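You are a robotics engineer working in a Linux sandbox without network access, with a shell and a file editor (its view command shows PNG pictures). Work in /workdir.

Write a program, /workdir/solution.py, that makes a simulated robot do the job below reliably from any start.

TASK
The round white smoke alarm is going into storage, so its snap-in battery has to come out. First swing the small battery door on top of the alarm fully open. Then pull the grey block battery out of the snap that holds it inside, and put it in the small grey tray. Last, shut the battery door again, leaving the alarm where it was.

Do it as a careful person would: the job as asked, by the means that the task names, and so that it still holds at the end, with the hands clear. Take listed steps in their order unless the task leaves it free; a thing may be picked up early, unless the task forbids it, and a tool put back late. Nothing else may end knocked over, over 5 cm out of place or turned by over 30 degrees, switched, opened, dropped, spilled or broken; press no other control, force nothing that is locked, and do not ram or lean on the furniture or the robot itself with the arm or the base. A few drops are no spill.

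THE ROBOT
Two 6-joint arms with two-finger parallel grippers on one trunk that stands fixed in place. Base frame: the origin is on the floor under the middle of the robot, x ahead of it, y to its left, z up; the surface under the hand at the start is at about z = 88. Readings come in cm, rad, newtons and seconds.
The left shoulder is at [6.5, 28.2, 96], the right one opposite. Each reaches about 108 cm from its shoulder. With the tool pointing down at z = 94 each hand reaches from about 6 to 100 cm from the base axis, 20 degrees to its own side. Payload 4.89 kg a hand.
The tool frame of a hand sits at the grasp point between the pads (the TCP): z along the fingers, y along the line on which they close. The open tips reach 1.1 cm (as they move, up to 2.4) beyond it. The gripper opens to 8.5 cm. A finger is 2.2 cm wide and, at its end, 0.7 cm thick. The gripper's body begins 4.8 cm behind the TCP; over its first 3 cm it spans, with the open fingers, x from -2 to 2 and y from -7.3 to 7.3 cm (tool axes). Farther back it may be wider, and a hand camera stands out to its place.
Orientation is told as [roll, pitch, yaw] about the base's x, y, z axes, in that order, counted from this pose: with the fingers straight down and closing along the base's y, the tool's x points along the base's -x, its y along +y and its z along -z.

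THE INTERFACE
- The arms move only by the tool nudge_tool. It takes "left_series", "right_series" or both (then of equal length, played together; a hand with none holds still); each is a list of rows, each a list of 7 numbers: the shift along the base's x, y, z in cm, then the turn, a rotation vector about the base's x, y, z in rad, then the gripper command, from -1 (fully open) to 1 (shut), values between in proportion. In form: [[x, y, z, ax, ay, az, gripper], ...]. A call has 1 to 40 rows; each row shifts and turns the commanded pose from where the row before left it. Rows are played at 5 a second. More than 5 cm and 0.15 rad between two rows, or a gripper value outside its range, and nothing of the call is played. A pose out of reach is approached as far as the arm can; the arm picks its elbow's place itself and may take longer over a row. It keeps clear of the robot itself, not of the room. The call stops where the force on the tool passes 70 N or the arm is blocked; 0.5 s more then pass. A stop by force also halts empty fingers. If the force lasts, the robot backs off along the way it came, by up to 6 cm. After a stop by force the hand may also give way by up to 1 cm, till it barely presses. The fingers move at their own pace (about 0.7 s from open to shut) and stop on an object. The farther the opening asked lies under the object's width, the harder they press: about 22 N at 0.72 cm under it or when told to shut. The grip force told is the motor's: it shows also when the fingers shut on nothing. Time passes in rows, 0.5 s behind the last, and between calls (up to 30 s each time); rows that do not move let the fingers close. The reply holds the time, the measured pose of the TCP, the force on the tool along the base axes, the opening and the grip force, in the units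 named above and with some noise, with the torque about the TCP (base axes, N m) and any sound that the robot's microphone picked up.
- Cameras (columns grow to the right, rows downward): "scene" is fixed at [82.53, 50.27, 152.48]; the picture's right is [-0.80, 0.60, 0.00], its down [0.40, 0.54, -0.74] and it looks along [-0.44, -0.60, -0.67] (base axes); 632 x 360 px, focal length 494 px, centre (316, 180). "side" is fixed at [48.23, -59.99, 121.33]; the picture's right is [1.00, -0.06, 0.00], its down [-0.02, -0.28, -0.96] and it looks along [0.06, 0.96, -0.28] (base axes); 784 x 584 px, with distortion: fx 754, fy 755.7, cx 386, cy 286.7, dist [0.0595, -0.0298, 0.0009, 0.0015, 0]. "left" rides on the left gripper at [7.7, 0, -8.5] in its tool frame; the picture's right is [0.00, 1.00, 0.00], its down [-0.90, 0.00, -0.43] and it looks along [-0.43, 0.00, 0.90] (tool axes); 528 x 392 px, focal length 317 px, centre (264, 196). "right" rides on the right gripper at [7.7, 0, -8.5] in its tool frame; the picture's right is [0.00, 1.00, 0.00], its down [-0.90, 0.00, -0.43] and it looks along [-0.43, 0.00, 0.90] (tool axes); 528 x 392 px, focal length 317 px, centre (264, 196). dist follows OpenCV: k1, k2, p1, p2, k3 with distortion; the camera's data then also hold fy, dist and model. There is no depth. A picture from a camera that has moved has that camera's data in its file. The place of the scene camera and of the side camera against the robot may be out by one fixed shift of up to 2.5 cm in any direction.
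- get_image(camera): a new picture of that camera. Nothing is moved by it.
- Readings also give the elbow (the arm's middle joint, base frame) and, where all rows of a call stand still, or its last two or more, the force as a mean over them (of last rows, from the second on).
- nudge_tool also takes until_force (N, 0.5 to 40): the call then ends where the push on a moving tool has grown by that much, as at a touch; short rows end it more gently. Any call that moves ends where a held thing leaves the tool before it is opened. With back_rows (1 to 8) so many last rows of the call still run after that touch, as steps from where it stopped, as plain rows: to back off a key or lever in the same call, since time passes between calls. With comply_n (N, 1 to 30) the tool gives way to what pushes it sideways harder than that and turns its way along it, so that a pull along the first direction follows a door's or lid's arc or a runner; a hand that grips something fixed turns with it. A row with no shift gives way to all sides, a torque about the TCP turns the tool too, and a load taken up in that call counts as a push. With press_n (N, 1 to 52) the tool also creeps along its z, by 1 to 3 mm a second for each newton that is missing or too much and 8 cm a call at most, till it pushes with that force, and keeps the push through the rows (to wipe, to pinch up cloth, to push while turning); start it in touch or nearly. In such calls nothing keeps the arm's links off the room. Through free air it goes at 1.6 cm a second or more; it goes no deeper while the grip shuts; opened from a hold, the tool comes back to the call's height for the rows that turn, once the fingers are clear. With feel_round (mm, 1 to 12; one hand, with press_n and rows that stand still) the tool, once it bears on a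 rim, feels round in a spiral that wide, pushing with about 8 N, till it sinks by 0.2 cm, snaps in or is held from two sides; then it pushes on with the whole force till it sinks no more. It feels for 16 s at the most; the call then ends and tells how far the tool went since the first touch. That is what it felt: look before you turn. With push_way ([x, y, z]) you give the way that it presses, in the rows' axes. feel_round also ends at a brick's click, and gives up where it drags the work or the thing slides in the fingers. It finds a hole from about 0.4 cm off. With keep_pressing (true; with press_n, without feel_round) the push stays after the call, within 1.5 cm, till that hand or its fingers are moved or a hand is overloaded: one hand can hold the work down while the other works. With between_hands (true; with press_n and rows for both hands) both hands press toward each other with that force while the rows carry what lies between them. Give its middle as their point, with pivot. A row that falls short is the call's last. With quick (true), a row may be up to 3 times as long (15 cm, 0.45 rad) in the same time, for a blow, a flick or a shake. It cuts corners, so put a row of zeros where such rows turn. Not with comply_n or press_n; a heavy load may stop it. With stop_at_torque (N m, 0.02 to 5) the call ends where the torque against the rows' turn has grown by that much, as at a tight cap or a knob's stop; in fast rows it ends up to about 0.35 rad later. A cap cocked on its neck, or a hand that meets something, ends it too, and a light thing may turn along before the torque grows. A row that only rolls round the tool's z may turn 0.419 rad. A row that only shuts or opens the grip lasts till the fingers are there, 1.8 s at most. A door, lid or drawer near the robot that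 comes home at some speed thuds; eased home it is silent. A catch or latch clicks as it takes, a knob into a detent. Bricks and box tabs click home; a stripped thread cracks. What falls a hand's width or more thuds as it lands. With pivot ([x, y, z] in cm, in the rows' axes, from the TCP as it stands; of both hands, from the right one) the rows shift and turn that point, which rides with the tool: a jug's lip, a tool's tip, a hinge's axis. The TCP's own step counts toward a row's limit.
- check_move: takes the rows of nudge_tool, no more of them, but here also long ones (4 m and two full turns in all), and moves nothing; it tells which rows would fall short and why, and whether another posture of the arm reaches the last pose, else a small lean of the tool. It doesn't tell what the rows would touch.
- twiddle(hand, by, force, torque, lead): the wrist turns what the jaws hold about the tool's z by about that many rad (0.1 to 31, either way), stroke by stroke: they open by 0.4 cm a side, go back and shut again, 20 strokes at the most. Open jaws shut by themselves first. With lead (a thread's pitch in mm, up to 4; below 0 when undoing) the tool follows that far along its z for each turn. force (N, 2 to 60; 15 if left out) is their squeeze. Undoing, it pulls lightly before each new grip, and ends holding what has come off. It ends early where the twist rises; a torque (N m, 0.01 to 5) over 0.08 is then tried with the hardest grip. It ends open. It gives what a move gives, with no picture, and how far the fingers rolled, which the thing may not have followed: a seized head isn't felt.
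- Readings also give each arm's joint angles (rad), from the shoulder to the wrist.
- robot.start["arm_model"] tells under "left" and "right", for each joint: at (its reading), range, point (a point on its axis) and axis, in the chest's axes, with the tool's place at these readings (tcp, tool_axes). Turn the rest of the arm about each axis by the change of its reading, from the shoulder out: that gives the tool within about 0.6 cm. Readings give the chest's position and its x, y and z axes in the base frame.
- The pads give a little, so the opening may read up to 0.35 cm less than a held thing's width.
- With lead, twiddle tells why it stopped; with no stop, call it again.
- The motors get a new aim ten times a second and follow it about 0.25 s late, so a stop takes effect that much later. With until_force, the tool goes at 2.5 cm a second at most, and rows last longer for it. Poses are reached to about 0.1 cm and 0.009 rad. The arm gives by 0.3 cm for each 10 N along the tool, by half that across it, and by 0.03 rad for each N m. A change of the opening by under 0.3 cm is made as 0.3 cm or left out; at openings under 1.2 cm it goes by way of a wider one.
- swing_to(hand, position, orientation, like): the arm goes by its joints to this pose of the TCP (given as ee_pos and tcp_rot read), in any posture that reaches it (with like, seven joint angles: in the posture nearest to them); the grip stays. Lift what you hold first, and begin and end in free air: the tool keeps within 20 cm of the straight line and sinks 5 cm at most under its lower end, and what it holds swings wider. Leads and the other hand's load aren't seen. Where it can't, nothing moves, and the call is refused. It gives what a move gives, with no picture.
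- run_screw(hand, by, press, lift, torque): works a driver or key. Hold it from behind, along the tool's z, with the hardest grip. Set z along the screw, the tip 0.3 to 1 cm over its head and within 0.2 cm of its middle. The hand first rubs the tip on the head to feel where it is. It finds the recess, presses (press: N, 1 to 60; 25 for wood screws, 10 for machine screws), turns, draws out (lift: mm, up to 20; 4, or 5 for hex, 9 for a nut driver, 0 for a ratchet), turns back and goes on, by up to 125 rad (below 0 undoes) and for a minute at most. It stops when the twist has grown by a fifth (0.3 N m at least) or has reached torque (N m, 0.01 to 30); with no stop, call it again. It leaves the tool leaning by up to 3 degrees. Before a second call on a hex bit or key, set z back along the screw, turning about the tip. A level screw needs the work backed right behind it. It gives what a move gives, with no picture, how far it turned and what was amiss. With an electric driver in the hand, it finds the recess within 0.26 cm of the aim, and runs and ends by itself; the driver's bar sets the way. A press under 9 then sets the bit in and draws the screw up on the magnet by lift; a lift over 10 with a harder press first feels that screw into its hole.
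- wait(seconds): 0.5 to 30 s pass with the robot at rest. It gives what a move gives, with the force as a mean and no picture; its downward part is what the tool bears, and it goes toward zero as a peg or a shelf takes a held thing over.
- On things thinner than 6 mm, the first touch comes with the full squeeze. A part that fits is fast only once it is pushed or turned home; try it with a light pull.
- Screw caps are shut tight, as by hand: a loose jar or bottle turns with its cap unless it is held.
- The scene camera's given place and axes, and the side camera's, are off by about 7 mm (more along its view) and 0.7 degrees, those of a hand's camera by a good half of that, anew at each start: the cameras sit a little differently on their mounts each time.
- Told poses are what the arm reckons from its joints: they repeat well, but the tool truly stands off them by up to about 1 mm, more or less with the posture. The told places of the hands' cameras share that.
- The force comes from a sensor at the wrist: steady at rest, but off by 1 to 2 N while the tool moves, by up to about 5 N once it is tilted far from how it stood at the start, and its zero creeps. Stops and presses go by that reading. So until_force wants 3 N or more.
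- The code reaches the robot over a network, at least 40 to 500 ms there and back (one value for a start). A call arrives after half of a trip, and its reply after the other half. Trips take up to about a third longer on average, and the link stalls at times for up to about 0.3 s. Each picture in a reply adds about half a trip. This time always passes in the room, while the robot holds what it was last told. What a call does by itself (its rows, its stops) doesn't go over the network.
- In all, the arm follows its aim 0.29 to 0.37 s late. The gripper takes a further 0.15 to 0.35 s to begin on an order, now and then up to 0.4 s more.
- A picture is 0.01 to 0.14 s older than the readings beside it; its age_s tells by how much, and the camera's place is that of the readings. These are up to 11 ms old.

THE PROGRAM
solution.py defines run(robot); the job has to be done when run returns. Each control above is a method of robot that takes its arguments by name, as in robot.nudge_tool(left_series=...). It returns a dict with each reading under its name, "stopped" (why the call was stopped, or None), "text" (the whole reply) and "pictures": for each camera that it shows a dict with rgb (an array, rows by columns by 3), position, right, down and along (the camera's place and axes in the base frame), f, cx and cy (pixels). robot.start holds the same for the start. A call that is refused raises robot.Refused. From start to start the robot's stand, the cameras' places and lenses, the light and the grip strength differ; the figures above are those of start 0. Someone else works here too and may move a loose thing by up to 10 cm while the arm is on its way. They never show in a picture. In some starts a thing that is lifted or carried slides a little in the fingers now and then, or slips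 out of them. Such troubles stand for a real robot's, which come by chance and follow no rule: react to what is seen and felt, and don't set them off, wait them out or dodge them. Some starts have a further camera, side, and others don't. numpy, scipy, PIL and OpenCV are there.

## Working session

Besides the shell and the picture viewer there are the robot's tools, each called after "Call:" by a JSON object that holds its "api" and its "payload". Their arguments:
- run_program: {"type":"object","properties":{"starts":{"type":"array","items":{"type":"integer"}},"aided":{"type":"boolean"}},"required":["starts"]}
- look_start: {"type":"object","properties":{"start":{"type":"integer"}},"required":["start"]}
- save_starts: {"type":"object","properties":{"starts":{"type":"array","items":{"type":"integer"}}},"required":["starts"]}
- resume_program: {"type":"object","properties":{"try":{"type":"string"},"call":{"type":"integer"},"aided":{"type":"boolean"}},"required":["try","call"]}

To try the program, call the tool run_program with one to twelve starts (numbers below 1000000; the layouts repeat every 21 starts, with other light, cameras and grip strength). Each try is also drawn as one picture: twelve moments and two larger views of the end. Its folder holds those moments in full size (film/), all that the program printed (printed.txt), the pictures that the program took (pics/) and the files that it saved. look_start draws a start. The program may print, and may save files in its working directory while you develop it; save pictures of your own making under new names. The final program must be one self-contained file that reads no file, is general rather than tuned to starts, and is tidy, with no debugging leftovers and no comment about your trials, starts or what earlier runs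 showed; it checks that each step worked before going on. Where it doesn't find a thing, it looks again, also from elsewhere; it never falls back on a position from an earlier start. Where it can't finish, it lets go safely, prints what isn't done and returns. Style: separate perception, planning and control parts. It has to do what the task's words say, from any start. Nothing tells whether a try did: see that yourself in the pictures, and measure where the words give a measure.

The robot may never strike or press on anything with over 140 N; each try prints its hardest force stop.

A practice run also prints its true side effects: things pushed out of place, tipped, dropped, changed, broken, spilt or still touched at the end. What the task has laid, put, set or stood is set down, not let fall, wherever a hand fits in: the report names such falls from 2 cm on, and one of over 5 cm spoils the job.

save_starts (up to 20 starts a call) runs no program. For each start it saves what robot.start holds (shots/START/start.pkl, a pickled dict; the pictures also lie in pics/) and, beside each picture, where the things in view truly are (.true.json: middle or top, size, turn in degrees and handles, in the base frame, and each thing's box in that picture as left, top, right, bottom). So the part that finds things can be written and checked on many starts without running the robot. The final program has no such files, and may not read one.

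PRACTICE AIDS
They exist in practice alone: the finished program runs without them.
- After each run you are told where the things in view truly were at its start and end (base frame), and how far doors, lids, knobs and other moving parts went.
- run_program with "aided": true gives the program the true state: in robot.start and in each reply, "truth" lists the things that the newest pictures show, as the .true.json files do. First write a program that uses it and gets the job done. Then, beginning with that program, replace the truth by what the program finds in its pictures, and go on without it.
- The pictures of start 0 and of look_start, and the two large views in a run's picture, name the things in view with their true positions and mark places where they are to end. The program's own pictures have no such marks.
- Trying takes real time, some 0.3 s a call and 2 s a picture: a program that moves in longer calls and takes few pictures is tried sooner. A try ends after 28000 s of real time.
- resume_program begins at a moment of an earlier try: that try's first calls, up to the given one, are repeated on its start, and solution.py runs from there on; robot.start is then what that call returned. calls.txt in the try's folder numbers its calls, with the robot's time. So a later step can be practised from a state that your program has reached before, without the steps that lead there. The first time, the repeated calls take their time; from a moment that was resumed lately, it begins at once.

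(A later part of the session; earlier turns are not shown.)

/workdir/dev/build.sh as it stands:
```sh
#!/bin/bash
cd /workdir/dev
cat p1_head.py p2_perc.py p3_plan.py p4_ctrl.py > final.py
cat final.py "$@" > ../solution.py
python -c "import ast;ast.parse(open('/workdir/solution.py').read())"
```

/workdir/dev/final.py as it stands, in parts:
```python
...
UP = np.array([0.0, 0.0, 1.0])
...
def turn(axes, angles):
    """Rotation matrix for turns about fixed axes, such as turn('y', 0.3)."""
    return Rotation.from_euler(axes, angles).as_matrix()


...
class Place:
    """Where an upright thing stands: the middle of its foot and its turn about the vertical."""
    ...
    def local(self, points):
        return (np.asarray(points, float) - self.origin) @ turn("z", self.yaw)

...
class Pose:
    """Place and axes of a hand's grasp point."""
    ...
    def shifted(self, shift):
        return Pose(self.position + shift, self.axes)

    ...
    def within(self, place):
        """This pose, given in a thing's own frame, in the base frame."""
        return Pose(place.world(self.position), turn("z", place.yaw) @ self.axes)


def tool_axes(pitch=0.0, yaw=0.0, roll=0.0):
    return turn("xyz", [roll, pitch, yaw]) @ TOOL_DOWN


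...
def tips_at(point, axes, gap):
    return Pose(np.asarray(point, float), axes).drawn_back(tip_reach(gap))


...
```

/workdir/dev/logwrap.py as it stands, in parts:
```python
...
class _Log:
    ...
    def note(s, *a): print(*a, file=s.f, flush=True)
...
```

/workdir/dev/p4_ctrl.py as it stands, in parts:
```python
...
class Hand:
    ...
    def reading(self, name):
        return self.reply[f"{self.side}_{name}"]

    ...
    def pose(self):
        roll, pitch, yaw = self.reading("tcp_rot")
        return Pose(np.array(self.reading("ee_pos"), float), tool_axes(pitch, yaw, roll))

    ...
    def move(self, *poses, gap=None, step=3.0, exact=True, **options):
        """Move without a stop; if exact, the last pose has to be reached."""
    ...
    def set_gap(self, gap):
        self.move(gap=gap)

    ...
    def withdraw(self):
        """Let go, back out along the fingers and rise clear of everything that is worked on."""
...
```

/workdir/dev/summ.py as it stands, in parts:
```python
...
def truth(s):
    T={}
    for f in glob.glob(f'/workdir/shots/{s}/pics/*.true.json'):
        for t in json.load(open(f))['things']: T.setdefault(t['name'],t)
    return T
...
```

```bash
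cd /workdir/dev && cat p4_ctrl.py; cat logwrap.py
```

```text
# ======================================================================================
# Control
# ======================================================================================

class Setback(Exception):
    """A step did not go as planned."""


class Hand:
    """One arm with its gripper and its camera."""

    def __init__(self, robot, side):
        self.robot, self.side = robot, side
        self.reply = robot.start
        self.gap_asked = FULL_GAP
        self.mount_error = np.zeros(3)
        self.bench_z = None

    def reading(self, name):
        return self.reply[f"{self.side}_{name}"]

    @property
    def pose(self):
        roll, pitch, yaw = self.reading("tcp_rot")
        return Pose(np.array(self.reading("ee_pos"), float), tool_axes(pitch, yaw, roll))

    @property
    def gap(self):
        return float(self.reading("finger_gap"))

    def holds(self, width):
        return abs(self.gap - width) < 0.5 and self.reading("finger_force") > 5

    def look(self):
        data = self.robot.get_image(camera=self.side)["pictures"][self.side]
        return Picture(data, self.mount_error, self.gap)

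    def can_reach(self, *poses):
        rows = [[*start.step_to(end).tolist(), -1.0]
                for start, end in zip([self.pose, *poses], poses)]
        return "fall short" not in self.robot.check_move(**{f"{self.side}_series": rows})["text"]

    def play(self, poses, step=3.0, **options):
        """Go through the poses on straight lines and come to rest; gives why it was stopped."""
        command = 1 - 2 * self.gap_asked / FULL_GAP
        rows = []
        for start, end in zip([self.pose, *poses], poses):
            way = start.step_to(end)
            length, angle = np.linalg.norm(way.reshape(2, 3), axis=1)
            count = math.ceil(max(length / step, angle / 0.14, 1))
            rows += [[*(way / count).tolist(), command]] * count
        rows += [[0.0] * 6 + [command]] * 2
        for first in range(0, len(rows), 40):
            series = {f"{self.side}_series": rows[first:first + 40]}
            self.reply = self.robot.nudge_tool(**series, **options)
            if self.reply["stopped"]:
                return self.reply["stopped"]
        return None

    def move(self, *poses, gap=None, step=3.0, exact=True, **options):
        """Move without a stop; if exact, the last pose has to be reached."""
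        if gap is not None:
            self.gap_asked = min(gap, FULL_GAP)
        stopped = self.play(poses, step, **options)
        if stopped:
            raise Setback(f"the {self.side} hand was stopped: {stopped}")
        if exact and poses and np.linalg.norm(self.pose.position - poses[-1].position) > 0.6:
            raise Setback(f"the {self.side} hand fell short of its aim")

    def ease_to(self, pose):
        """Move slowly, and end at once if anything is in the way."""
        self.move(pose, step=0.5, until_force=7)

    def touch_down(self, depth, force):
        """Sink by up to depth; tells whether something was touched."""
        return bool(self.play([self.pose.shifted(-depth * UP)], step=0.1, until_force=force))

    def set_gap(self, gap):
        self.move(gap=gap)

    def grip(self, width, gap):
        """Shut the fingers to gap, the last part slowly, on a thing of this width."""
        opened = self.gap_asked
        self.set_gap(width + 0.3)
        self.set_gap(gap)
        if not self.holds(width):
            felt = self.gap
            self.set_gap(opened)
            raise Setback(f"the {self.side} fingers closed to {felt:.1f} cm, not {width:.1f}")

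    def withdraw(self):
        """Let go, back out along the fingers and rise clear of everything that is worked on."""
        if self.gap > 0.5 and self.reading("finger_force") > 5:
            self.gap_asked = min(self.gap + GRIP_MARGIN, FULL_GAP)
            self.play([])
        safe_z = WORK_MIDDLE[2] + 14
        if self.pose.position[2] < safe_z:
            out = self.pose.drawn_back(4)
            self.play([out, out.shifted(max(safe_z - out.position[2], 0) * UP)], step=1.5)

    def park(self):
        self.withdraw()
        self.move(PARKED[self.side], gap=FULL_GAP, exact=False)


# ======================================================================================
# The job
# ======================================================================================

class Job:
    """The steps of the task, each with its check, and what is known of where things are."""

    def __init__(self, robot):
        self.robot = robot
        self.left, self.right = Hand(robot, "left"), Hand(robot, "right")
        self.alarm = self.tray = None
        self.grasp = None       # how the battery is held, once it is free of the snap
        self.lost_at = None     # where the battery last was in the fingers

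    # ---- finding things

    def overviews(self, hand):
        """Pictures of the whole working area: the fixed camera's, then the hand's from on high."""
        hand.park()
        yield Picture(self.robot.get_image(camera="scene")["pictures"]["scene"])
        for view in bench_views():
            hand.move(view, exact=False)
            yield hand.look()

    def search(self, hand, spot, likely, sure):
        """Search the working area, and check each likely find from straight above."""
        for picture in self.overviews(hand):
            score, place = spot(picture, WORK_MIDDLE, WORK_REACH)
            if score > likely:
                hand.move(view_of(place.origin, 42, 0.3, 0.0), exact=False)
                score, place = spot(hand.look(), place.origin, 13)
                if score > sure:
                    return place
        return None

    def search_alarm(self, hand):
        self.alarm = self.search(hand, spot_alarm, 0.35, 0.46)
        if self.alarm is None:
            raise Setback("the alarm was not found")

    def sight_alarm(self, hand, distance, pitch, yaw):
        """Look at the alarm from close by, following it if it has been moved.
        Gives the picture and the alarm's place as that picture has it."""
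        for attempt in range(4):
            aimed_at = self.alarm
            hand.move(view_of(aimed_at.world(TOP_Z * UP), distance, pitch, aimed_at.yaw + yaw),
                      gap=FULL_GAP, exact=False)
            picture = hand.look()
            likeness, rough = spot_alarm(picture, aimed_at.origin, 11)
            place = fit_alarm(picture, rough) if likeness > 0.45 else None
            if place is None:
                if attempt > 0:
                    self.search_alarm(hand)
                distance += 1.5
                continue
            self.alarm = settle_on_bench(picture, place, hand.bench_z or aimed_at.origin[2])
            if self.alarm.agrees_with(aimed_at, 2.5, 0.3):
                return picture, place
        raise Setback("the alarm could not be made out from close by")

    def survey(self, hand):
        """See the alarm from four sides, which gives its place, the height of the bench and the
        error of this hand's camera mount."""
        if hand.bench_z is not None:
            return
        if self.alarm is None:
            self.search_alarm(hand)
        side = 1 if hand is self.left else -1
        views = ((0.1, 0.0), (-0.2, 0.7 * side), (-0.2, -1.0 * side), (-0.5, 0.0))
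        for _ in range(3):
            sightings = [self.sight_alarm(hand, 21, pitch, yaw) for pitch, yaw in views]
            place, mount_error, disagreement = combine_views(*zip(*sightings))
            if disagreement < 0.25:
                self.alarm, hand.mount_error, hand.bench_z = place, mount_error, place.origin[2]
                return
        raise Setback("the views of the alarm do not agree")

    def look_before_reaching(self, hand):
        self.sight_alarm(hand, 20, -0.45, 0.0)

    def look_at_door(self):
        from_side = self.sight_alarm(self.left, 23, -0.4, -1.3)
        from_front = self.sight_alarm(self.left, 23, -0.2, 0.0)
        return measure_door(from_side, from_front)

    def look_at_tray(self):
        """Measure the tray from above, with the right hand empty."""
        for attempt in range(3):
            if self.tray is None or attempt > 0:
                self.tray = self.search(self.right, spot_tray, 0.6, 0.8) or self.tray
            if self.tray is None:
                break
            near = np.array([*self.tray.origin[:2], self.right.bench_z])
            self.right.move(view_of(near, 30, 0.3, 0.0), gap=FULL_GAP, exact=False)
            picture = self.right.look()
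            support, tray = spot_tray(picture, near, 13)
            if support > 0.8:
                self.tray = tray
                return picture
        raise Setback("the tray was not found")

    def battery_is_in_tray(self):
        picture = self.look_at_tray()
        return tray_holds_battery(picture, self.tray)

    def look_for_battery(self, near, distance, reach):
        """Look at a place from three sides; gives the battery if it is within reach of it."""
        pictures = []
        for yaw in (1.1, -1.1, 0.0):
            self.right.move(view_of(near, distance, 0.1, yaw), gap=FULL_GAP, exact=False)
            pictures.append(self.right.look())
        on_bench = np.array([*near[:2], self.right.bench_z])
        return spot_battery(pictures, self.alarm, self.tray, on_bench, reach)

    def find_battery(self):
        """The battery that has left the fingers; None if it is not seen."""
        self.sight_alarm(self.right, 24, 0.1, 0.0)
        near = np.array([*self.lost_at[:2], self.right.bench_z])
        for distance, reach in ((28, 10), (40, 20)):
            rough = self.look_for_battery(near, distance, reach)
            battery = rough and self.look_for_battery(rough.place.origin, 23, 3)
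            if battery is not None:
                return battery
        return None

    # ---- the door

    def swing_door(self, start, end):
        """Take the door by its sides and turn it about its hinge from one angle to another."""
        hand = self.left
        self.look_before_reaching(hand)
        strokes = door_strokes(self.alarm, start, end)
        hand.move(strokes[0][0].drawn_back(6), gap=DOOR_WIDTH + 1.7)
        hand.ease_to(strokes[0][0])
        for stroke in strokes:
            hand.move(stroke[0], step=1.0)
            hand.grip(DOOR_WIDTH, DOOR_WIDTH - 0.45)
            hand.move(*stroke[1:])
            hand.set_gap(DOOR_WIDTH + 1.7)
        hand.withdraw()

    def open_door(self):
        self.survey(self.left)
        angle = self.look_at_door()
        for _ in range(2):
            if angle < DOOR_OPEN - DOOR_TOLERANCE:
                self.swing_door(angle, DOOR_OPEN + DOOR_TOLERANCE)
                angle = self.look_at_door()
        if angle < DOOR_OPEN - 2 * DOOR_TOLERANCE:
            raise Setback(f"the door stands at {math.degrees(angle):.0f} degrees")
        self.left.park()

    def shut_door(self):
        hand = self.left
        angle = self.look_at_door()
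        if angle > 2 * DOOR_TOLERANCE:
            self.swing_door(angle, DOOR_TOLERANCE)
        self.look_before_reaching(hand)
        press = door_press(self.alarm)
        hand.move(press.shifted(4 * UP), gap=0.0)
        hand.ease_to(press.shifted(1.0 * UP))
        touched = hand.touch_down(2.2, force=5)
        standing_proud = hand.pose.position[2] - press.position[2]
        hand.withdraw()
        if not touched or standing_proud > 0.45 or self.look_at_door() > 2 * DOOR_TOLERANCE:
            raise Setback("the door is not shut")
        hand.park()

    # ---- the battery

    def take(self, grasp):
        self.right.move(grasp.pick.drawn_back(5), gap=grasp.width + GRIP_MARGIN)
        self.right.ease_to(grasp.pick)
        self.right.grip(grasp.width, 0.0)
        self.lost_at = grasp.foot

    def pull_from_snap(self):
        """Pull the battery up out of its snap while the left hand holds the alarm down."""
        left, right = self.left, self.right
        self.look_before_reaching(right)
        grasp = seat_grasp(self.alarm)
        self.take(grasp)
        touch, way = hold_down(self.alarm)
        left.move(way[0], gap=0.0)
        left.move(*way[1:], step=1.5)
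        if not left.touch_down(2.2, force=6) or left.pose.position[2] > touch.position[2] + 0.5:
            raise Setback("the left hand did not come to rest on the alarm")
        left.move(left.pose.shifted(-0.25 * UP), step=0.1)
        unloaded = right.reading("ft_force")[2]
        right.move(grasp.pick.shifted(0.8 * UP), step=0.1)
        if not right.holds(grasp.width) or right.reading("ft_force")[2] < min(unloaded, 0) - 4:
            raise Setback("the battery did not come out of its snap")
        self.grasp = grasp
        left.move(*way[:0:-1], way[0], step=1.5)
        left.park()
        self.carry(*way_up(grasp, self.alarm), step=0.7)

    def pick_up(self, battery):
        for grasp in loose_grasps(battery, self.alarm, self.tray):
            if self.right.can_reach(grasp.pick.drawn_back(9), grasp.pick):
                self.right.move(grasp.pick.drawn_back(9))
                self.take(grasp)
                self.grasp = grasp
                self.carry(*way_up(grasp, self.alarm), step=0.7)
                return
        raise Setback("the battery lies out of reach")

    def retrieve_battery(self):
        """Take the battery again from wherever it has come to lie, unless that is the tray."""
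        battery = self.find_battery()
        if battery is None or is_seated(battery, self.alarm):
            self.pull_from_snap()
        elif not lies_in_tray(battery, self.tray):
            self.pick_up(battery)

    def carry(self, *poses, step=2.0, **options):
        self.right.move(*poses, step=step, **options)
        if not self.right.holds(self.grasp.width):
            raise Setback("the battery has slipped out of the fingers")

    def lower_and_release(self, floor):
        """Set the held battery down on a point by touch."""
        hand, yaw = self.right, placing_yaw(self.tray)
        down = self.grasp.pose(floor, yaw)
        self.carry(down.shifted((CARRY_HEIGHT - 1.1) * UP))
        self.carry(down.shifted(1.6 * UP), step=0.5, until_force=6)
        if not hand.touch_down(2.6, force=4.5):
            raise Setback("the battery met no floor")
        self.lost_at = floor
        hand.set_gap(self.grasp.width + 1.2)
        self.grasp = None
        hand.move(hand.pose.shifted(7 * UP), step=1.5)

    def set_down_in_tray(self):
        """Look once more where the tray is, then set the battery down in its middle."""
        for view in tray_views_while_carrying(self.tray, self.grasp.width):
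            self.carry(view, exact=False)
            support, tray = spot_tray(self.right.look(), self.tray.origin, 13)
            if support > 0.8:
                self.tray = tray
                self.lower_and_release(tray.world(TRAY_WALL * UP))
                return
        raise Setback("the tray is no longer in sight")

    def move_battery(self):
        self.survey(self.right)
        if self.lost_at is None:
            self.look_at_tray()
            self.pull_from_snap()
        elif self.grasp is None and not self.battery_is_in_tray():
            self.retrieve_battery()
        if self.grasp is not None:
            self.set_down_in_tray()
            if not self.battery_is_in_tray():
                raise Setback("the battery is not seen in the tray")
        self.right.park()

    # ---- getting out of trouble

    def regroup(self):
        """Bring the hands to where a step can start afresh; a freed battery stays in the hand."""
        self.left.park()
        if self.grasp is not None:
            self.right.play([])
            if self.right.holds(self.grasp.width):
                lift = self.right.bench_z + CARRY_HEIGHT + 2.5 - self.right.pose.position[2]
                self.right.play([self.right.pose.drawn_back(max(lift, 0.0))], step=1.0)
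                return
            self.grasp, self.lost_at = None, self.right.pose.position
        self.right.park()

    def give_up(self):
        """Set down whatever is held and take both hands away."""
        try:
            if self.grasp is not None:
                self.lower_and_release(self.tray.origin)
        except Setback:
            self.right.touch_down(self.right.pose.position[2] - self.right.bench_z, force=4.5)
        for hand in (self.left, self.right):
            hand.withdraw()

    def persist(self, step, tries):
        """Do a step, starting it afresh after each setback; tells whether it got done."""
        for _ in range(tries):
            try:
                self.regroup()
                step()
                return True
            except (Setback, self.robot.Refused) as setback:
                print(f"Setback: {setback}.")
        return False


def run(robot):
    job = Job(robot)
    steps = (("open the battery door", job.open_door, 4),
             ("put the battery in the tray", job.move_battery, 8),
             ("shut the battery door", job.shut_door, 4))
    for index, (_, step, tries) in enumerate(steps):
        if not job.persist(step, tries):
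            job.give_up()
            print("Not done: " + "; ".join(name for name, _, _ in steps[index:]) + ".")
            return
    print("Done: the battery is in the tray and the door is shut.")


# ---- development wrapper
import pickle as _pk
_run = run
class _Log:
    def __init__(s, r):
        s.r = r; s.start = r.start; s.Refused = r.Refused; s.f = open('log.txt', 'w'); s.n = 0; s.truth = {}; s.pics = []; s.hook = None; s.last = r.start
    def note(s, *a): print(*a, file=s.f, flush=True)
    def _t(s, rep):
        t = rep.get('truth') or []
        for x in (t.get('things', []) if isinstance(t, dict) else t): s.truth[x['name']] = x
    def nudge_tool(s, **k):
        if s.hook: k = s.hook(s, k) or k
        rep = s.r.nudge_tool(**k); s._t(rep); s.n += 1; s.last = rep
        h = 'left' if 'left_series' in k else 'right'
        T = s.truth; g = lambda n, key: T.get(n, {}).get(key)
        s.note(s.n, f"t={rep['time']} {h} p={rep[h+'_ee_pos']} r={rep[h+'_tcp_rot']} F={rep[h+'_ft_force']} gap={rep[h+'_finger_gap']} gf={rep[h+'_finger_force']}",
               (f"door={g('smoke alarm battery door','now')} A={g('smoke alarm','centre')} {g('smoke alarm','yaw')} {g('smoke alarm','tilt')} B={g('old nine volt battery','centre')} {g('old nine volt battery','yaw')} {g('old nine volt battery','tilt')}" if T else ''),
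               [x for x in rep['text'].split('\n') if 'heard' in x] or '', rep['stopped'] or '')
        return rep
    def check_move(s, **k):
        rep = s.r.check_move(**k); s.n += 1; s.note(s.n, 'CHECK', rep['text'][:60]); return rep
    def get_image(s, camera):
        rep = s.r.get_image(camera=camera); s._t(rep); s.n += 1
        s.note(s.n, 'PIC', camera)
        s.pics.append(dict(n=s.n, cam=camera, pic=rep['pictures'][camera], truth=dict(s.truth), gap=s.last.get(camera + '_finger_gap')))
        return rep
def _trace(log):
    def fmt(x):
        if isinstance(x, Place): return f"P({np.round(x.origin,2)},{math.degrees(x.yaw):.1f})"
        if isinstance(x, Battery): return f"B({fmt(x.place)},{x.size})"
        if isinstance(x, tuple): return ' '.join(fmt(y) for y in x)
        if isinstance(x, (float, np.ndarray)): return str(np.round(x, 2))
        return str(x)
    for name in ('spot_alarm', 'fit_alarm', 'combine_views', 'measure_door', 'spot_tray', 'battery_by_print', 'battery_by_outline'):
        def w(*a, _f=globals()[name], _n=name):
            r = _f(*a); log.note('   ', _n, fmt(math.degrees(r)) if _n == 'measure_door' else fmt(r)); return r
        globals()[name] = w
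def _setup(log): pass
def run(robot):
    log = _Log(robot); _trace(log); _setup(log)
    try: _run(log)
    finally: _pk.dump(log.pics, open('pics.pkl', 'wb'))
```

```bash
cd /workdir/runs && ls | tail -20; for d in *start10[1-9] *start110; do echo == $d; f=$(find $d -name log.txt | head -1); n=$(grep -n -i "pop" $f | head -1 | cut -d: -f1); sed -n "$((n-6)),$((n+3))p" $f | cut -c1-210 | grep -v "left p" ; done
```

```text
014_start14
014_start15
014_start16
015_start0
016_start13
016_start14
016_start15
017_start14
017_start16
017_start17
018_start101
018_start102
018_start103
018_start104
018_start105
018_start106
018_start107
018_start108
018_start109
018_start110
== 018_start101
65 t=121.1 right p=[69.39, 7.1, 94.1] r=[-0.004, -0.455, -0.003] F=[0.3, 0.4, -1.5] gap=4.9 gf=0.0   
66 t=123.2 right p=[69.38, 7.08, 94.13] r=[-0.004, -0.455, -0.003] F=[0.8, 1.1, 0.9] gap=4.6 gf=41.3   
71 t=137.3 right p=[69.31, 7.06, 94.77] r=[-0.003, -0.447, -0.012] F=[0.3, 0.4, -2.1] gap=4.6 gf=40.6  ['heard: pop'] 
== 018_start102
65 t=121.7 right p=[69.22, 7.04, 94.1] r=[-0.007, -0.457, 0.004] F=[-1.1, -0.6, 1.1] gap=4.93 gf=0.0   
66 t=123.8 right p=[69.22, 7.05, 94.12] r=[-0.009, -0.457, 0.004] F=[-1.3, -0.5, 0.9] gap=4.61 gf=23.2   
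71 t=138.0 right p=[69.21, 6.92, 94.84] r=[0.0, -0.447, 0.0] F=[-0.7, -0.6, 0.1] gap=4.61 gf=23.8  ['heard: pop'] 
== 018_start103
65 t=143.5 right p=[69.04, 7.04, 94.05] r=[0.005, -0.45, 0.005] F=[0.2, 0.0, 1.2] gap=4.91 gf=0.0   
66 t=145.9 right p=[69.03, 7.04, 94.07] r=[0.005, -0.45, 0.005] F=[-0.1, 0.3, 1.4] gap=4.6 gf=30.7   
71 t=161.8 right p=[69.03, 6.99, 94.88] r=[0.005, -0.45, -0.002] F=[0.7, 0.2, 0.1] gap=4.6 gf=31.1  ['heard: pop'] 
== 018_start104
65 t=134.2 right p=[69.16, 7.23, 94.0] r=[-0.003, -0.454, -0.009] F=[0.5, -0.4, 1.2] gap=4.93 gf=0.0   
66 t=136.6 right p=[69.15, 7.22, 94.02] r=[-0.003, -0.454, -0.009] F=[0.6, -0.3, 1.2] gap=4.59 gf=25.2   
71 t=151.8 right p=[69.1, 7.2, 94.91] r=[-0.003, -0.454, -0.009] F=[1.6, 0.3, 0.1] gap=4.59 gf=25.6  ['heard: pop'] 
== 018_start105
65 t=129.9 right p=[64.43, 7.14, 93.97] r=[0.002, -0.447, 0.011] F=[0.4, -0.6, -2.9] gap=4.91 gf=0.0   
66 t=132.4 right p=[64.42, 7.14, 93.99] r=[0.002, -0.447, 0.011] F=[0.3, -0.6, -2.5] gap=4.59 gf=37.9   
71 t=146.8 right p=[64.37, 7.14, 94.89] r=[0.002, -0.447, 0.011] F=[-0.1, -0.7, -3.5] gap=4.59 gf=37.1  ['heard: pop'] 
== 018_start106
65 t=132.7 right p=[74.37, 6.89, 94.04] r=[0.002, -0.449, 0.026] F=[0.3, 0.1, 0.3] gap=4.92 gf=0.1   
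66 t=134.9 right p=[74.36, 6.88, 94.05] r=[0.002, -0.449, 0.026] F=[0.3, -0.3, 0.3] gap=4.65 gf=22.6   
71 t=150.0 right p=[74.44, 6.89, 94.78] r=[0.002, -0.449, 0.026] F=[0.5, 0.3, -0.8] gap=4.6 gf=22.4  ['heard: pop'] 
== 018_start107
65 t=143.8 right p=[68.97, 7.06, 94.05] r=[0.005, -0.449, 0.005] F=[0.0, 0.1, 1.2] gap=4.91 gf=0.0   
66 t=146.3 right p=[69.01, 7.11, 94.06] r=[0.005, -0.449, 0.005] F=[0.7, 0.0, 0.8] gap=4.59 gf=39.1   
71 t=162.1 right p=[69.11, 7.11, 94.89] r=[0.005, -0.449, -0.003] F=[0.3, -0.3, -0.4] gap=4.59 gf=39.2  ['heard: pop'] 
== 018_start108
64 t=126.5 right p=[64.18, 7.08, 94.09] r=[-0.002, -0.446, 0.009] F=[-0.3, 0.1, 0.1] gap=6.23 gf=0.0   
65 t=128.0 right p=[64.16, 7.07, 94.08] r=[0.004, -0.454, 0.005] F=[-0.5, 0.3, -0.2] gap=4.93 gf=0.1   
66 t=130.2 right p=[64.16, 7.06, 94.1] r=[0.003, -0.454, 0.009] F=[-0.2, 0.3, -0.1] gap=4.61 gf=28.3   
71 t=144.6 right p=[64.1, 7.03, 94.89] r=[0.003, -0.454, 0.01] F=[-0.1, 0.3, -1.1] gap=4.61 gf=29.4   
== 018_start109
65 t=119.3 right p=[74.35, 6.95, 94.03] r=[-0.003, -0.456, -0.005] F=[-3.0, -1.0, 0.2] gap=4.91 gf=0.1   
66 t=120.8 right p=[74.34, 6.95, 94.05] r=[-0.003, -0.456, -0.005] F=[-2.8, -0.8, 0.4] gap=4.6 gf=23.9   
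71 t=134.6 right p=[74.3, 6.95, 94.8] r=[0.004, -0.449, -0.007] F=[-1.6, -0.5, -0.8] gap=4.6 gf=23.5  ['heard: pop'] 
== 018_start110
65 t=142.2 right p=[69.2, 7.16, 94.19] r=[-0.004, -0.454, 0.0] F=[-0.5, -0.9, 0.5] gap=4.91 gf=0.1   
66 t=144.9 right p=[69.11, 7.18, 94.23] r=[-0.005, -0.454, 0.0] F=[-1.3, -0.6, 0.4] gap=4.61 gf=37.0   
71 t=160.4 right p=[69.11, 7.08, 94.87] r=[-0.005, -0.454, 0.0] F=[-1.1, -1.3, -0.9] gap=4.61 gf=37.2  ['heard: pop'] 
```

```bash
cd /workdir/dev && cat d1.py plan1.py; python -m pyflakes final.py 2>&1 | head; awk 'length>100' final.py | head
```

```text
# forced releases: the battery is let go at chosen points of the carry, as a slip would
def _setup(log):
    key = int(abs(log.start['left_ee_pos'][0] * 100)) 
    log.note('key', key)
    case = _PLAN.get(key, _PLAN.get(None))
    state = {'n': 0}
    orig = Job.set_down_in_tray
    def dropping(job):
        if state['n'] < len(case):
            frame, off, yaw, pitch = case[state['n']]; state['n'] += 1
            base = job.alarm if frame == 'A' else job.tray
            job.right.move(tips_at(base.world(off), tool_axes(pitch, yaw), job.grasp.width), step=2, exact=False)
            job.right.set_gap(job.grasp.width + 1.2)
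            job.right.move(job.right.pose.drawn_back(2.5), exact=False)
            job.right.set_gap(0.0)
            log.note('DROPPED', frame, off, log.truth.get('old nine volt battery'))
            raise Setback('forced drop')
        orig(job)
    Job.set_down_in_tray = dropping
    P = Job.persist
    Job.persist = lambda job, step, tries: P(job, step, tries + len(case))
    T = Job.take
    def take(job, grasp): log.note('TAKE', grasp); T(job, grasp)
    Job.take = take
_PLAN = {5149: [('A',[1.6,0,5.2],0,-0.45),('A',[-0.6,0,5.9],0,-0.45),('A',[-2.5,-5.0,5.9],0.5,-0.1),('T',[0,5.3,5.9],1.57,0.45)],
         5049: [('A',[-2.0,-4.2,5.9],0.4,-0.2),('A',[-3.0,-6.6,5.9],0.7,0.0),('T',[0,7.5,5.9],1.4,0.3),('T',[0,4.9,5.9],1.57,0.1)],
         4731: [('A',[0.9,0,5.5],0,-0.45),('A',[-1.3,-2.7,5.9],0.3,-0.3),('A',[-3.4,-8,5.9],0.9,0.1),('T',[0,4.4,5.9],1.57,-0.2)]}
python3.13: No module named pyflakes
```

```bash
cd /workdir/dev && python - <<'E'
import re
s=open('p4_ctrl.py').read()
s=s.replace('right.reading("ft_force")[2] < min(unloaded, 0) - 4:','right.reading("ft_force")[2] < unloaded - 8:')
open('p4_ctrl.py','w').write(s)
E
cat > m1.py <<'E'

# a second worker is played by an idle hand: it drags the alarm or the tray while the program is between two looks
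def _drag(log, job, hand, what, shift, twist):
    back, gap = hand.pose, hand.gap_asked
    hand.withdraw()
    if what == 'A':
        t = log.truth['smoke alarm']; pl = Place(np.array([*t['centre'][:2], 88.0]), math.radians(t['yaw']))
        door = log.truth['smoke alarm battery door']['now']
        if door < 60: grip = tips_at([3.0, 0, 4.2], tool_axes(-0.2), 6.2).within(pl); w = 6.2
        else: grip = tips_at([4.6, 0, 5.6], tool_axes(-0.2), 6.2).within(pl); w = 6.2
    else:
        pl = job.tray
        grip = tips_at([0, 4.35 * (1 if math.cos(pl.yaw) < 0 else -1), 1.6], tool_axes(0, 0 if math.cos(pl.yaw) > 0 else math.pi), 0.3).within(pl); w = 0.3
    hand.move(grip.shifted(12 * UP), gap=w + 2); hand.move(grip, step=1.5); hand.set_gap(max(w - 0.5, 0))
    new = Place(pl.origin + [*shift, 0], pl.yaw + twist)
    loc = Pose(pl.local(grip.position), turn('z', -pl.yaw) @ grip.axes)
    way = [loc.within(Place(pl.origin + f * np.array([*shift, 0]), pl.yaw + f * twist)) for f in np.linspace(0.1, 1, 10)]
    hand.move(*way, step=1.0, exact=False); hand.set_gap(w + 2)
    hand.move(hand.pose.shifted(13 * UP)); hand.move(back, gap=gap, exact=False)
    log.note('DRAGGED', what, shift, twist)
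def _setup(log):
    key = int(abs(log.start['left_ee_pos'][0] * 100))
    log.note('key', key)
    case = dict(_PLAN.get(key, _PLAN.get(None)))
    count = {}
    def wrapm(name):
        f = getattr(Job, name)
        def w(job, *a):
            count[name] = count.get(name, 0) + 1
            c = case.get((name, count[name]))
            if c: _drag(log, job, getattr(job, c[0]), *c[1:])
            return f(job, *a)
        setattr(Job, name, w)
    for n in ('sight_alarm', 'look_before_reaching', 'pull_from_snap', 'look_at_door', 'look_at_tray'): wrapm(n)
_PLAN = {
 4987: {('sight_alarm', 3): ('left', 'A', (7, 6), 0.45), ('pull_from_snap', 1): ('right', 'T', (-7, -7), 0.5)},
 5149: {('look_before_reaching', 1): ('left', 'A', (9.5, -1), -0.5), ('pull_from_snap', 1): ('right', 'T', (9.5, 2), -0.5)},
 4803: {('look_before_reaching', 1): ('left', 'A', (-9, 4), -0.4), ('pull_from_snap', 1): ('right', 'T', (0, 8), 0.3)},
}
E
./build.sh logwrap.py m1.py; grep -h "smoke alarm\b" ../runs/016_start1[345]/printed.txt | head -3; for s in 13 14 15; do grep -m1 -o "A=\[[^]]*\]" $(find ../runs/016_start$s -name log.txt); done
```

```text
A=[73.0, 7.0, 90.5]
A=[68.0, 7.0, 90.5]
A=[73.0, 7.0, 90.5]
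```

Call:
{"api": "run_program", "payload": {"starts": [13,14,15], "aided": true}}

```text
start 13: the program ran to its end; ended at 534 s after 278 calls; force stops 0; side effects: mantel tray was pushed out of place; smoke alarm was pushed out of place; picture: runs/019_start13/film.png
truly, at the start (base frame, cm): smoke alarm battery door middle [74.9, 7.0, 92.8], turned to -0.0 degrees (shut 0.0, open 120.0); smoke alarm middle [73.0, 7.0, 90.5], turned 0.0 degrees; screw tray middle [67.0, -11.0, 89.5], turned 0.0 degrees; vise handle middle [43.5, 52.0, 97.9], turned to 0.0 degrees (shut 0.0, open 2970.0); vise jaw middle [54.5, 52.0, 97.0], slid to 0.0 (shut 0.0, open 6.6); cross head screwdriver middle [73.0, -38.0, 89.4], turned 3.0 degrees; voltage tester power key middle [77.5, 25.7, 91.1], slid to -0.0 (shut 0.0, open 0.4); voltage tester middle [80.7, 26.3, 89.3], turned -80.0 degrees; smoke alarm test key middle [71.8, 3.6, 91.6], slid to -0.0 (shut 0.0, open 0.4); cordless driver middle [86.9, -32.8, 101.7], turned 170.0 degrees; laser measure clear key middle [78.3, 39.7, 91.3], slid to -0.0 (shut 0.0, open 0.4); laser measure measure key middle [80.6, 39.2, 91.3], slid to -0.0 (shut 0.0, open 0.4); laser measure middle [82.0, 39.0, 89.4], turned -100.0 degrees; battery pack middle [87.0, -32.0, 90.3], turned 170.0 degrees; pack a release key middle [86.1, -37.4, 90.7], slid to -0.0 (shut 0.0, open 0.4)
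truly, at the end (base frame, cm): smoke alarm battery door middle [85.0, 15.4, 95.5], turned to 119.7 degrees (shut 0.0, open 120.0); smoke alarm middle [80.5, 13.3, 90.5], turned 25.0 degrees; old nine volt battery middle [82.7, 14.3, 92.1], turned 25.0 degrees; screw tray middle [60.1, -18.0, 89.5], turned 29.0 degrees; vise handle middle [43.5, 52.0, 97.9], turned to 0.0 degrees (shut 0.0, open 2970.0); vise jaw middle [54.5, 52.0, 97.0], slid to 0.0 (shut 0.0, open 6.6); smoke alarm test key middle [80.9, 9.7, 91.6], slid to -0.0 (shut 0.0, open 0.4); cordless driver middle [86.9, -32.8, 101.7], turned 170.0 degrees; voltage tester power key middle [77.5, 25.7, 91.1], slid to -0.0 (shut 0.0, open 0.4); laser measure clear key middle [78.3, 39.7, 91.3], slid to -0.0 (shut 0.0, open 0.4); stud finder power key middle [95.2, -13.8, 91.5], slid to -0.0 (shut 0.0, open 0.4); laser measure measure key middle [80.6, 39.2, 91.3], slid to -0.0 (shut 0.0, open 0.4); voltage tester middle [80.7, 26.3, 89.3], turned -80.0 degrees; cross head screwdriver middle [73.0, -38.0, 89.4], turned 3.0 degrees; battery charger middle [99.0, 6.0, 90.5], turned -90.0 degrees; stud finder middle [97.0, -14.0, 89.5], turned -95.0 degrees
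truly, parts that move: smoke alarm battery door turns from 0 (shut) to 120 (open) degrees: -0 at the start, -0 to 120 on the way, 119.7 at the end; vise handle turns from 0 (shut) to 2970 (open) degrees: 0 at the start, 0 to 0 on the way, 0 at the end; vise jaw slides from 0 (shut) to 66 (open) mm: 0 at the start, 0 to 0 on the way, 0 at the end; voltage tester power key slides from 0 (shut) to 4 (open) mm: -0 at the start, -0 to -0 on the way, -0 at the end; smoke alarm test key slides from 0 (shut) to 4 (open) mm: -0 at the start, -0 to -0 on the way, -0 at the end; laser measure clear key slides from 0 (shut) to 4 (open) mm: -0 at the start, -0 to -0 on the way, -0 at the end; laser measure measure key slides from 0 (shut) to 4 (open) mm: -0 at the start, -0 to -0 on the way, -0 at the end; pack a release key slides from 0 (shut) to 4 (open) mm: -0 at the start, -0 to -0 on the way, -0 at the end
Setback: the left hand fell short of its aim.
Setback: the alarm could not be made out from close by.
Setback: the alarm could not be made out from close by.
Setback: the alarm could not be made out from close by.
Setback: the alarm could not be made out from close by.
Setback: the alarm could not be made out from close by.
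Setback: the alarm could not be made out from close by.
Setback: the alarm could not be made out from close by.
Not done: put the battery in the tray; shut the battery door.

start 14: the program ran to its end; ended at 520 s after 275 calls; force stops 0; side effects: mantel tray was pushed out of place; smoke alarm was pushed out of place; picture: runs/019_start14/film.png
truly, at the start (base frame, cm): smoke alarm battery door middle [69.9, 7.0, 92.8], turned to -0.0 degrees (shut 0.0, open 120.0); smoke alarm middle [68.0, 7.0, 90.5], turned 0.0 degrees; old nine volt battery middle [70.4, 7.0, 92.1], turned 0.0 degrees; screw tray middle [62.0, -11.0, 89.5], turned 0.0 degrees; voltage tester power key middle [72.5, 25.7, 91.1], slid to -0.0 (shut 0.0, open 0.4); smoke alarm test key middle [66.8, 3.6, 91.6], slid to -0.0 (shut 0.0, open 0.4); vise jaw middle [49.5, 52.0, 97.0], slid to 0.0 (shut 0.0, open 6.6); voltage tester middle [75.7, 26.3, 89.3], turned -80.0 degrees; vise handle middle [38.5, 52.0, 97.9], turned to 0.0 degrees (shut 0.0, open 2970.0); laser measure clear key middle [73.3, 39.7, 91.3], slid to -0.0 (shut 0.0, open 0.4); laser measure measure key middle [75.6, 39.2, 91.3], slid to -0.0 (shut 0.0, open 0.4); laser measure middle [77.0, 39.0, 89.4], turned -100.0 degrees; driver clutch middle [81.5, -35.0, 111.9], turned to 120.0 degrees (shut 0.0, open 120.0); driver direction switch middle [81.8, -30.7, 104.9], slid to 0.0 (shut 0.0, open 0.8); cross head screwdriver middle [68.0, -38.0, 89.4], turned 3.0 degrees; cordless driver middle [81.9, -32.8, 101.7], turned 170.0 degrees
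truly, at the end (base frame, cm): smoke alarm battery door middle [80.8, 1.5, 95.5], turned to 120.0 degrees (shut 0.0, open 120.0); smoke alarm middle [76.4, 3.6, 90.5], turned -26.0 degrees; old nine volt battery middle [78.6, 2.6, 92.1], turned -26.0 degrees; screw tray middle [71.3, -8.9, 89.5], turned -29.0 degrees; smoke alarm test key middle [73.8, 1.1, 91.6], slid to -0.0 (shut 0.0, open 0.4); voltage tester power key middle [72.5, 25.7, 91.1], slid to -0.0 (shut 0.0, open 0.4); voltage tester middle [75.7, 26.3, 89.3], turned -80.0 degrees; new nine volt battery middle [90.0, 32.0, 88.8], turned 20.0 degrees; battery charger middle [94.0, 6.0, 90.5], turned -90.0 degrees; laser measure middle [77.0, 39.0, 89.4], turned -100.0 degrees; stud finder power key middle [90.2, -13.8, 91.5], slid to -0.0 (shut 0.0, open 0.4); stud finder middle [92.0, -14.0, 89.5], turned -95.0 degrees; charger cord middle [110.2, 4.9, 93.3]; driver direction switch middle [81.8, -30.7, 104.9], slid to 0.0 (shut 0.0, open 0.8); cordless driver middle [81.9, -32.8, 101.7], turned 170.0 degrees; battery pack middle [82.0, -32.0, 90.3], turned 170.0 degrees
truly, parts that move: smoke alarm battery door turns from 0 (shut) to 120 (open) degrees: -0 at the start, -0 to 120 on the way, 120 at the end; voltage tester power key slides from 0 (shut) to 4 (open) mm: -0 at the start, -0 to -0 on the way, -0 at the end; smoke alarm test key slides from 0 (shut) to 4 (open) mm: -0 at the start, -0 to -0 on the way, -0 at the end; vise jaw slides from 0 (shut) to 66 (open) mm: 0 at the start, 0 to 0 on the way, 0 at the end; vise handle turns from 0 (shut) to 2970 (open) degrees: 0 at the start, 0 to 0 on the way, 0 at the end; laser measure clear key slides from 0 (shut) to 4 (open) mm: -0 at the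 start, -0 to -0 on the way, -0 at the end; laser measure measure key slides from 0 (shut) to 4 (open) mm: -0 at the start, -0 to -0 on the way, -0 at the end; driver clutch turns from 0 (shut) to 120 (open) degrees: 120 at the start, 120 to 120 on the way, 120 at the end
Setback: the left hand fell short of its aim.
Setback: the left hand fell short of its aim.
Setback: the left hand fell short of its aim.
Setback: the left hand fell short of its aim.
Setback: the left hand fell short of its aim.
Setback: the right fingers closed to 0.0 cm, not 4.6.
Setback: the left hand fell short of its aim.
Setback: the left hand fell short of its aim.
Not done: put the battery in the tray; shut the battery door.

start 15: the program ran to its end; ended at 318 s after 149 calls; force stops 0; side effects: smoke alarm was pushed out of place; mantel tray was pushed out of place; picture: runs/019_start15/film.png
truly, at the start (base frame, cm): smoke alarm battery door middle [74.9, 7.0, 92.8], turned to -0.0 degrees (shut 0.0, open 120.0); smoke alarm middle [73.0, 7.0, 90.5], turned 0.0 degrees; screw tray middle [67.0, -11.0, 89.5], turned 0.0 degrees; vise handle middle [43.5, 52.0, 97.9], turned to 0.0 degrees (shut 0.0, open 2970.0); smoke alarm test key middle [71.8, 3.6, 91.6], slid to -0.0 (shut 0.0, open 0.4); vise jaw middle [54.5, 52.0, 97.0], slid to 0.0 (shut 0.0, open 6.6); cross head screwdriver middle [73.0, -38.0, 89.4], turned 3.0 degrees; driver direction switch middle [86.8, -30.7, 104.9], slid to 0.0 (shut 0.0, open 0.8); driver clutch middle [86.5, -35.0, 111.9], turned to 120.0 degrees (shut 0.0, open 120.0); cordless driver middle [86.9, -32.8, 101.7], turned 170.0 degrees; driver trigger middle [86.8, -33.2, 103.1], slid to -0.0 (shut 0.0, open 0.8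); voltage tester power key middle [77.5, 25.7, 91.1], slid to -0.0 (shut 0.0, open 0.4); driver chuck middle [85.0, -43.1, 107.9], turned to 0.0 degrees (shut 0.0, open 360.0); laser measure clear key middle [78.3, 39.7, 91.3], slid to -0.0 (shut 0.0, open 0.4); battery pack middle [87.0, -32.0, 90.3], turned 170.0 degrees; voltage tester middle [80.7, 26.3, 89.3], turned -80.0 degrees
truly, at the end (base frame, cm): smoke alarm battery door middle [66.7, 10.1, 92.8], turned to -0.0 degrees (shut 0.0, open 120.0); smoke alarm middle [64.9, 10.7, 90.5], turned -21.0 degrees; old nine volt battery middle [66.7, -2.6, 89.2], turned 108.0 degrees; screw tray middle [67.0, -2.9, 89.5], turned 18.0 degrees; vise handle middle [43.5, 52.0, 97.9], turned to 0.0 degrees (shut 0.0, open 2970.0); vise jaw middle [54.5, 52.0, 97.0], slid to 0.0 (shut 0.0, open 6.6); smoke alarm test key middle [62.6, 8.0, 91.6], slid to -0.0 (shut 0.0, open 0.4); voltage tester power key middle [77.5, 25.7, 91.1], slid to -0.0 (shut 0.0, open 0.4); cross head screwdriver middle [73.0, -38.0, 89.4], turned 3.0 degrees; driver clutch middle [86.5, -35.0, 111.9], turned to 120.0 degrees (shut 0.0, open 120.0); driver direction switch middle [86.8, -30.7, 104.9], slid to 0.0 (shut 0.0, open 0.8); laser measure measure key middle [80.6, 39.2, 91.3], slid to -0.0 (shut 0.0, open 0.4); voltage tester middle [80.7, 26.3, 89.3], turned -80.0 degrees; cordless driver middle [86.9, -32.8, 101.7], turned 170.0 degrees; driver trigger middle [86.8, -33.2, 103.1], slid to -0.0 (shut 0.0, open 0.8); driver chuck middle [85.0, -43.1, 107.9], turned to 0.0 degrees (shut 0.0, open 360.0)
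truly, parts that move: smoke alarm battery door turns from 0 (shut) to 120 (open) degrees: -0 at the start, -0 to 120 on the way, -0 at the end; vise handle turns from 0 (shut) to 2970 (open) degrees: 0 at the start, 0 to 0 on the way, 0 at the end; smoke alarm test key slides from 0 (shut) to 4 (open) mm: -0 at the start, -0 to -0 on the way, -0 at the end; vise jaw slides from 0 (shut) to 66 (open) mm: 0 at the start, 0 to 0 on the way, 0 at the end; driver direction switch slides from 0 (shut) to 8 (open) mm: 0 at the start, 0 to 0 on the way, 0 at the end; driver clutch turns from 0 (shut) to 120 (open) degrees: 120 at the start, 120 to 120 on the way, 120 at the end; driver trigger slides from 0 (shut) to 8 (open) mm: -0 at the start, -0 to -0 on the way, -0 at the end; voltage tester power key slides from 0 (shut) to 4 (open) mm: -0 at the start, -0 to -0 on the way, -0 at the end
Done: the battery is in the tray and the door is shut.
```

```bash
cd /workdir/runs; f=$(find 019_start13 -name log.txt); n=$(grep -n "DRAGGED T" $f | cut -d: -f1); sed -n "$n,$((n+42))p" $f | cut -c1-235 | sed 's/door=.*A=/A=/' ; echo; f=$(find 019_start14 -name log.txt); n=$(grep -n "DRAGGED T" $f | cut -d: -f1); sed -n "$n,$((n+14))p" $f | cut -c1-235
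```

```text
DRAGGED T (-7, -7) 0.5
100 t=197.3 right p=[76.08, 11.18, 99.72] r=[0.002, -0.449, 0.44] F=[0.1, -1.9, -0.1] gap=8.48 gf=0.1 A=[80.5, 13.3, 90.5] 25.0 0 B=[82.7, 14.3, 92.1] 25.0 0  
101 PIC right
    spot_alarm 0.71 P([80.42 13.12 88.27],24.0)
    fit_alarm P([80.55 13.23 88.3 ],25.2)
102 t=199.7 right p=[79.59, 12.75, 98.68] r=[-0.007, -0.452, 0.443] F=[-0.5, -1.4, -0.4] gap=6.2 gf=0.1 A=[80.5, 13.3, 90.5] 25.0 0 B=[82.7, 14.3, 92.1] 25.0 0  
103 t=203.0 right p=[81.61, 13.76, 94.2] r=[0.007, -0.456, 0.438] F=[-0.4, -2.3, -0.6] gap=6.2 gf=0.2 A=[80.5, 13.3, 90.5] 25.0 0 B=[82.7, 14.3, 92.1] 25.0 0  
104 t=204.5 right p=[81.6, 13.76, 94.2] r=[0.007, -0.456, 0.438] F=[-0.5, -2.2, -0.6] gap=4.89 gf=0.0 A=[80.5, 13.3, 90.5] 25.0 0 B=[82.7, 14.3, 92.1] 25.0 0  
105 t=206.6 right p=[81.6, 13.76, 94.21] r=[0.007, -0.456, 0.438] F=[-0.3, -2.2, -0.4] gap=4.61 gf=30.9 A=[80.5, 13.3, 90.5] 25.0 0 B=[82.7, 14.3, 92.1] 25.0 0  
106 t=209.9 left p=[74.9, 29.03, 101.41] r=[-0.979, 0.002, 0.241] F=[-0.7, 2.9, -1.4] gap=0.0 gf=24.7 A=[80.5, 13.3, 90.5] 25.0 0 B=[82.7, 14.3, 92.1] 25.0 0  
107 t=212.8 left p=[79.32, 20.13, 94.93] r=[-0.984, -0.014, 0.243] F=[-0.1, 3.9, -1.6] gap=0.0 gf=25.2 A=[80.4, 13.2, 90.6] 25.0 0 B=[82.6, 14.3, 92.2] 25.0 0  
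108 t=215.3 left p=[78.4, 23.19, 101.24] r=[-0.984, -0.002, 0.239] F=[-0.1, 2.5, -1.1] gap=0.0 gf=24.9 A=[80.5, 13.3, 90.5] 25.0 0 B=[82.7, 14.3, 92.1] 25.0 0  
109 t=218.8 left p=[49.96, 31.99, 119.98] r=[0.0, 0.004, 0.0] F=[-0.3, 0.6, 0.2] gap=8.48 gf=0.1 A=[80.5, 13.3, 90.5] 25.0 0 B=[82.7, 14.3, 92.1] 25.0 0  
110 t=220.5 right p=[81.59, 13.75, 94.21] r=[0.007, -0.455, 0.438] F=[-0.7, -1.8, -0.7] gap=6.2 gf=0.1 A=[80.5, 13.3, 90.5] 25.0 0 B=[82.7, 14.3, 92.1] 25.0 0  
111 t=222.8 right p=[80.05, 13.01, 101.99] r=[0.007, -0.455, 0.438] F=[-0.3, -1.4, -0.4] gap=6.2 gf=0.1 A=[80.5, 13.3, 90.5] 25.0 0 B=[82.7, 14.3, 92.1] 25.0 0  
112 t=227.3 right p=[47.85, -22.02, 119.96] r=[-0.002, 0.002, 0.002] F=[0.4, -0.1, -0.2] gap=8.48 gf=0.0 A=[80.5, 13.3, 90.5] 25.0 0 B=[82.7, 14.3, 92.1] 25.0 0  
113 t=230.2 right p=[67.71, -11.02, 107.6] r=[-0.005, 0.3, 0.002] F=[0.3, 1.3, 0.0] gap=8.48 gf=0.0 A=[80.5, 13.3, 90.5] 25.0 0 B=[82.7, 14.3, 92.1] 25.0 0  
114 PIC right
    spot_tray 1.0 P([ 60.2  -18.    88.27],29.4)
    battery_by_outline 0.59 B(P([ 56.44 -23.22  88.57],30.9),(2.6, 4.6, 1.7))
115 t=232.6 right p=[73.6, 1.15, 106.01] r=[0.014, 0.19, 0.232] F=[0.5, 0.6, 0.5] gap=8.48 gf=0.2 A=[80.5, 13.3, 90.5] 25.0 0 B=[82.7, 14.3, 92.1] 25.0 0  
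116 PIC right
    spot_alarm 0.32 P([79.37 12.04 88.27],48.0)
117 t=234.3 right p=[73.72, 1.39, 106.0] r=[0.019, 0.184, 0.241] F=[0.3, 0.5, -0.2] gap=8.48 gf=0.0 A=[80.5, 13.3, 90.5] 25.0 0 B=[82.7, 14.3, 92.1] 25.0 0  
118 PIC right
    spot_alarm 0.32 P([79.37 12.04 88.27],48.0)
119 t=239.0 right p=[47.94, -21.97, 120.03] r=[-0.005, -0.003, -0.002] F=[0.8, 0.0, -0.7] gap=8.48 gf=0.1 A=[80.5, 13.3, 90.5] 25.0 0 B=[82.7, 14.3, 92.1] 25.0 0  
120 PIC scene
    spot_alarm 0.62 P([82.85 12.9  88.  ],24.0)
121 t=243.9 right p=[67.17, -1.95, 119.48] r=[0.0, 0.162, -0.002] F=[0.1, 0.7, 0.4] gap=8.48 gf=0.1 A=[80.5, 13.3, 90.5] 25.0 0 B=[82.7, 14.3, 92.1] 25.0 0  
122 PIC right
    spot_alarm 0.56 P([80.6  13.35 88.  ],24.0)
123 t=245.6 right p=[67.5, -1.47, 118.9] r=[0.002, 0.161, 0.015] F=[1.2, 0.6, 0.1] gap=8.48 gf=0.0 A=[80.5, 13.3, 90.5] 25.0 0 B=[82.7, 14.3, 92.1] 25.0 0  
124 PIC right
    spot_alarm 0.54 P([80.6  13.35 88.  ],24.0)
    fit_alarm None
125 t=249.6 right p=[47.99, -22.01, 119.98] r=[0.007, 0.005, 0.0] F=[0.0, 0.1, 0.1] gap=8.48 gf=0.0 A=[80.5, 13.3, 90.5] 25.0 0 B=[82.7, 14.3, 92.1] 25.0 0  
126 PIC scene
    spot_alarm 0.62 P([82.85 12.9  88.  ],24.0)
127 t=254.3 right p=[67.28, -2.0, 119.44] r=[0.002, 0.166, 0.0] F=[0.7, 0.0, -0.4] gap=8.48 gf=0.1 A=[80.5, 13.3, 90.5] 25.0 0 B=[82.7, 14.3, 92.1] 25.0 0  
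128 PIC right
    spot_alarm 0.55 P([80.45 13.2  88.  ],24.0)
129 t=256.1 right p=[67.62, -1.45, 118.8] r=[0.007, 0.164, 0.019] F=[0.9, 1.3, 0.0] gap=8.48 gf=0.2 A=[80.5, 13.3, 90.5] 25.0 0 B=[82.7, 14.3, 92.1] 25.0 0  

DRAGGED T (9.5, 2) -0.5
77 t=155.1 right p=[73.02, 8.28, 99.5] r=[-0.002, -0.451, -0.495] F=[-0.5, -0.6, 0.4] gap=8.51 gf=0.1 door=120.0 A=[77.5, 5.9, 90.5] -29.0 0 B=[79.6, 4.8, 92.1] -29.0 0  
78 PIC right
    spot_alarm 0.68 P([77.32  5.77 88.13],-32.0)
    fit_alarm P([77.47  5.91 88.14],-28.3)
79 t=157.7 right p=[76.67, 6.38, 98.6] r=[-0.002, -0.449, -0.496] F=[-0.6, -0.5, -0.2] gap=6.21 gf=0.0 door=120.0 A=[77.5, 5.9, 90.5] -29.0 0 B=[79.6, 4.8, 92.1] -29.0 0  
80 t=160.9 right p=[78.43, 5.38, 94.1] r=[0.009, -0.448, -0.491] F=[-0.6, -0.3, 0.2] gap=6.21 gf=0.1 door=120.0 A=[77.5, 5.9, 90.5] -29.0 0 B=[79.6, 4.8, 92.1] -29.0 0  
81 t=162.3 right p=[78.43, 5.38, 94.1] r=[0.009, -0.448, -0.491] F=[-0.5, -0.3, 0.5] gap=4.93 gf=0.0 door=120.0 A=[77.5, 5.9, 90.5] -29.0 0 B=[79.6, 4.8, 92.1] -29.0 0  
82 t=164.6 right p=[78.42, 5.38, 94.11] r=[0.009, -0.448, -0.491] F=[-0.7, -0.4, 0.2] gap=4.61 gf=36.5 door=120.0 A=[77.5, 5.9, 90.5] -29.0 0 B=[79.6, 4.8, 92.1] -29.0 0  
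83 t=168.2 left p=[80.44, 21.85, 104.42] r=[-0.815, 0.044, -0.581] F=[0.3, 0.9, -0.5] gap=0.0 gf=30.2 door=120.0 A=[77.5, 5.9, 90.5] -29.0 0 B=[79.6, 4.7, 92.1] -29.0 0  
84 t=171.8 left p=[49.89, 32.1, 119.93] r=[0.002, 0.002, 0.0] F=[0.3, -0.1, 0.0] gap=8.51 gf=0.0 door=120.0 A=[77.5, 5.9, 90.5] -29.0 0 B=[79.6, 4.8, 92.1] -29.0 0  
85 t=173.6 right p=[78.43, 5.37, 94.11] r=[0.009, -0.448, -0.491] F=[-0.3, -0.6, 0.2] gap=6.21 gf=0.0 door=120.0 A=[77.5, 5.9, 90.5] -29.0 0 B=[79.6, 4.8, 92.1] -29.0 0  
86 t=176.0 right p=[76.89, 6.13, 101.95] r=[0.009, -0.448, -0.491] F=[-0.1, -0.3, -0.1] gap=6.21 gf=0.0 door=120.0 A=[77.5, 5.9, 90.5] -29.0 0 B=[79.6, 4.8, 92.1] -29.0 0  
87 t=180.1 right p=[47.95, -22.07, 119.94] r=[0.0, -0.005, -0.003] F=[-0.1, -0.3, 0.1] gap=8.48 gf=0.1 door=120.0 A=[77.5, 5.9, 90.5] -29.0 0 B=[79.6, 4.8, 92.1] -29.0 0  
88 t=182.9 right p=[62.55, -10.84, 107.5] r=[-0.003, 0.295, 0.003] F=[-0.3, -0.3, 0.0] gap=8.48 gf=0.0 door=120.0 A=[77.5, 5.9, 90.5] -29.0 0 B=[79.6, 4.8, 92.1] -29.0 0  
```

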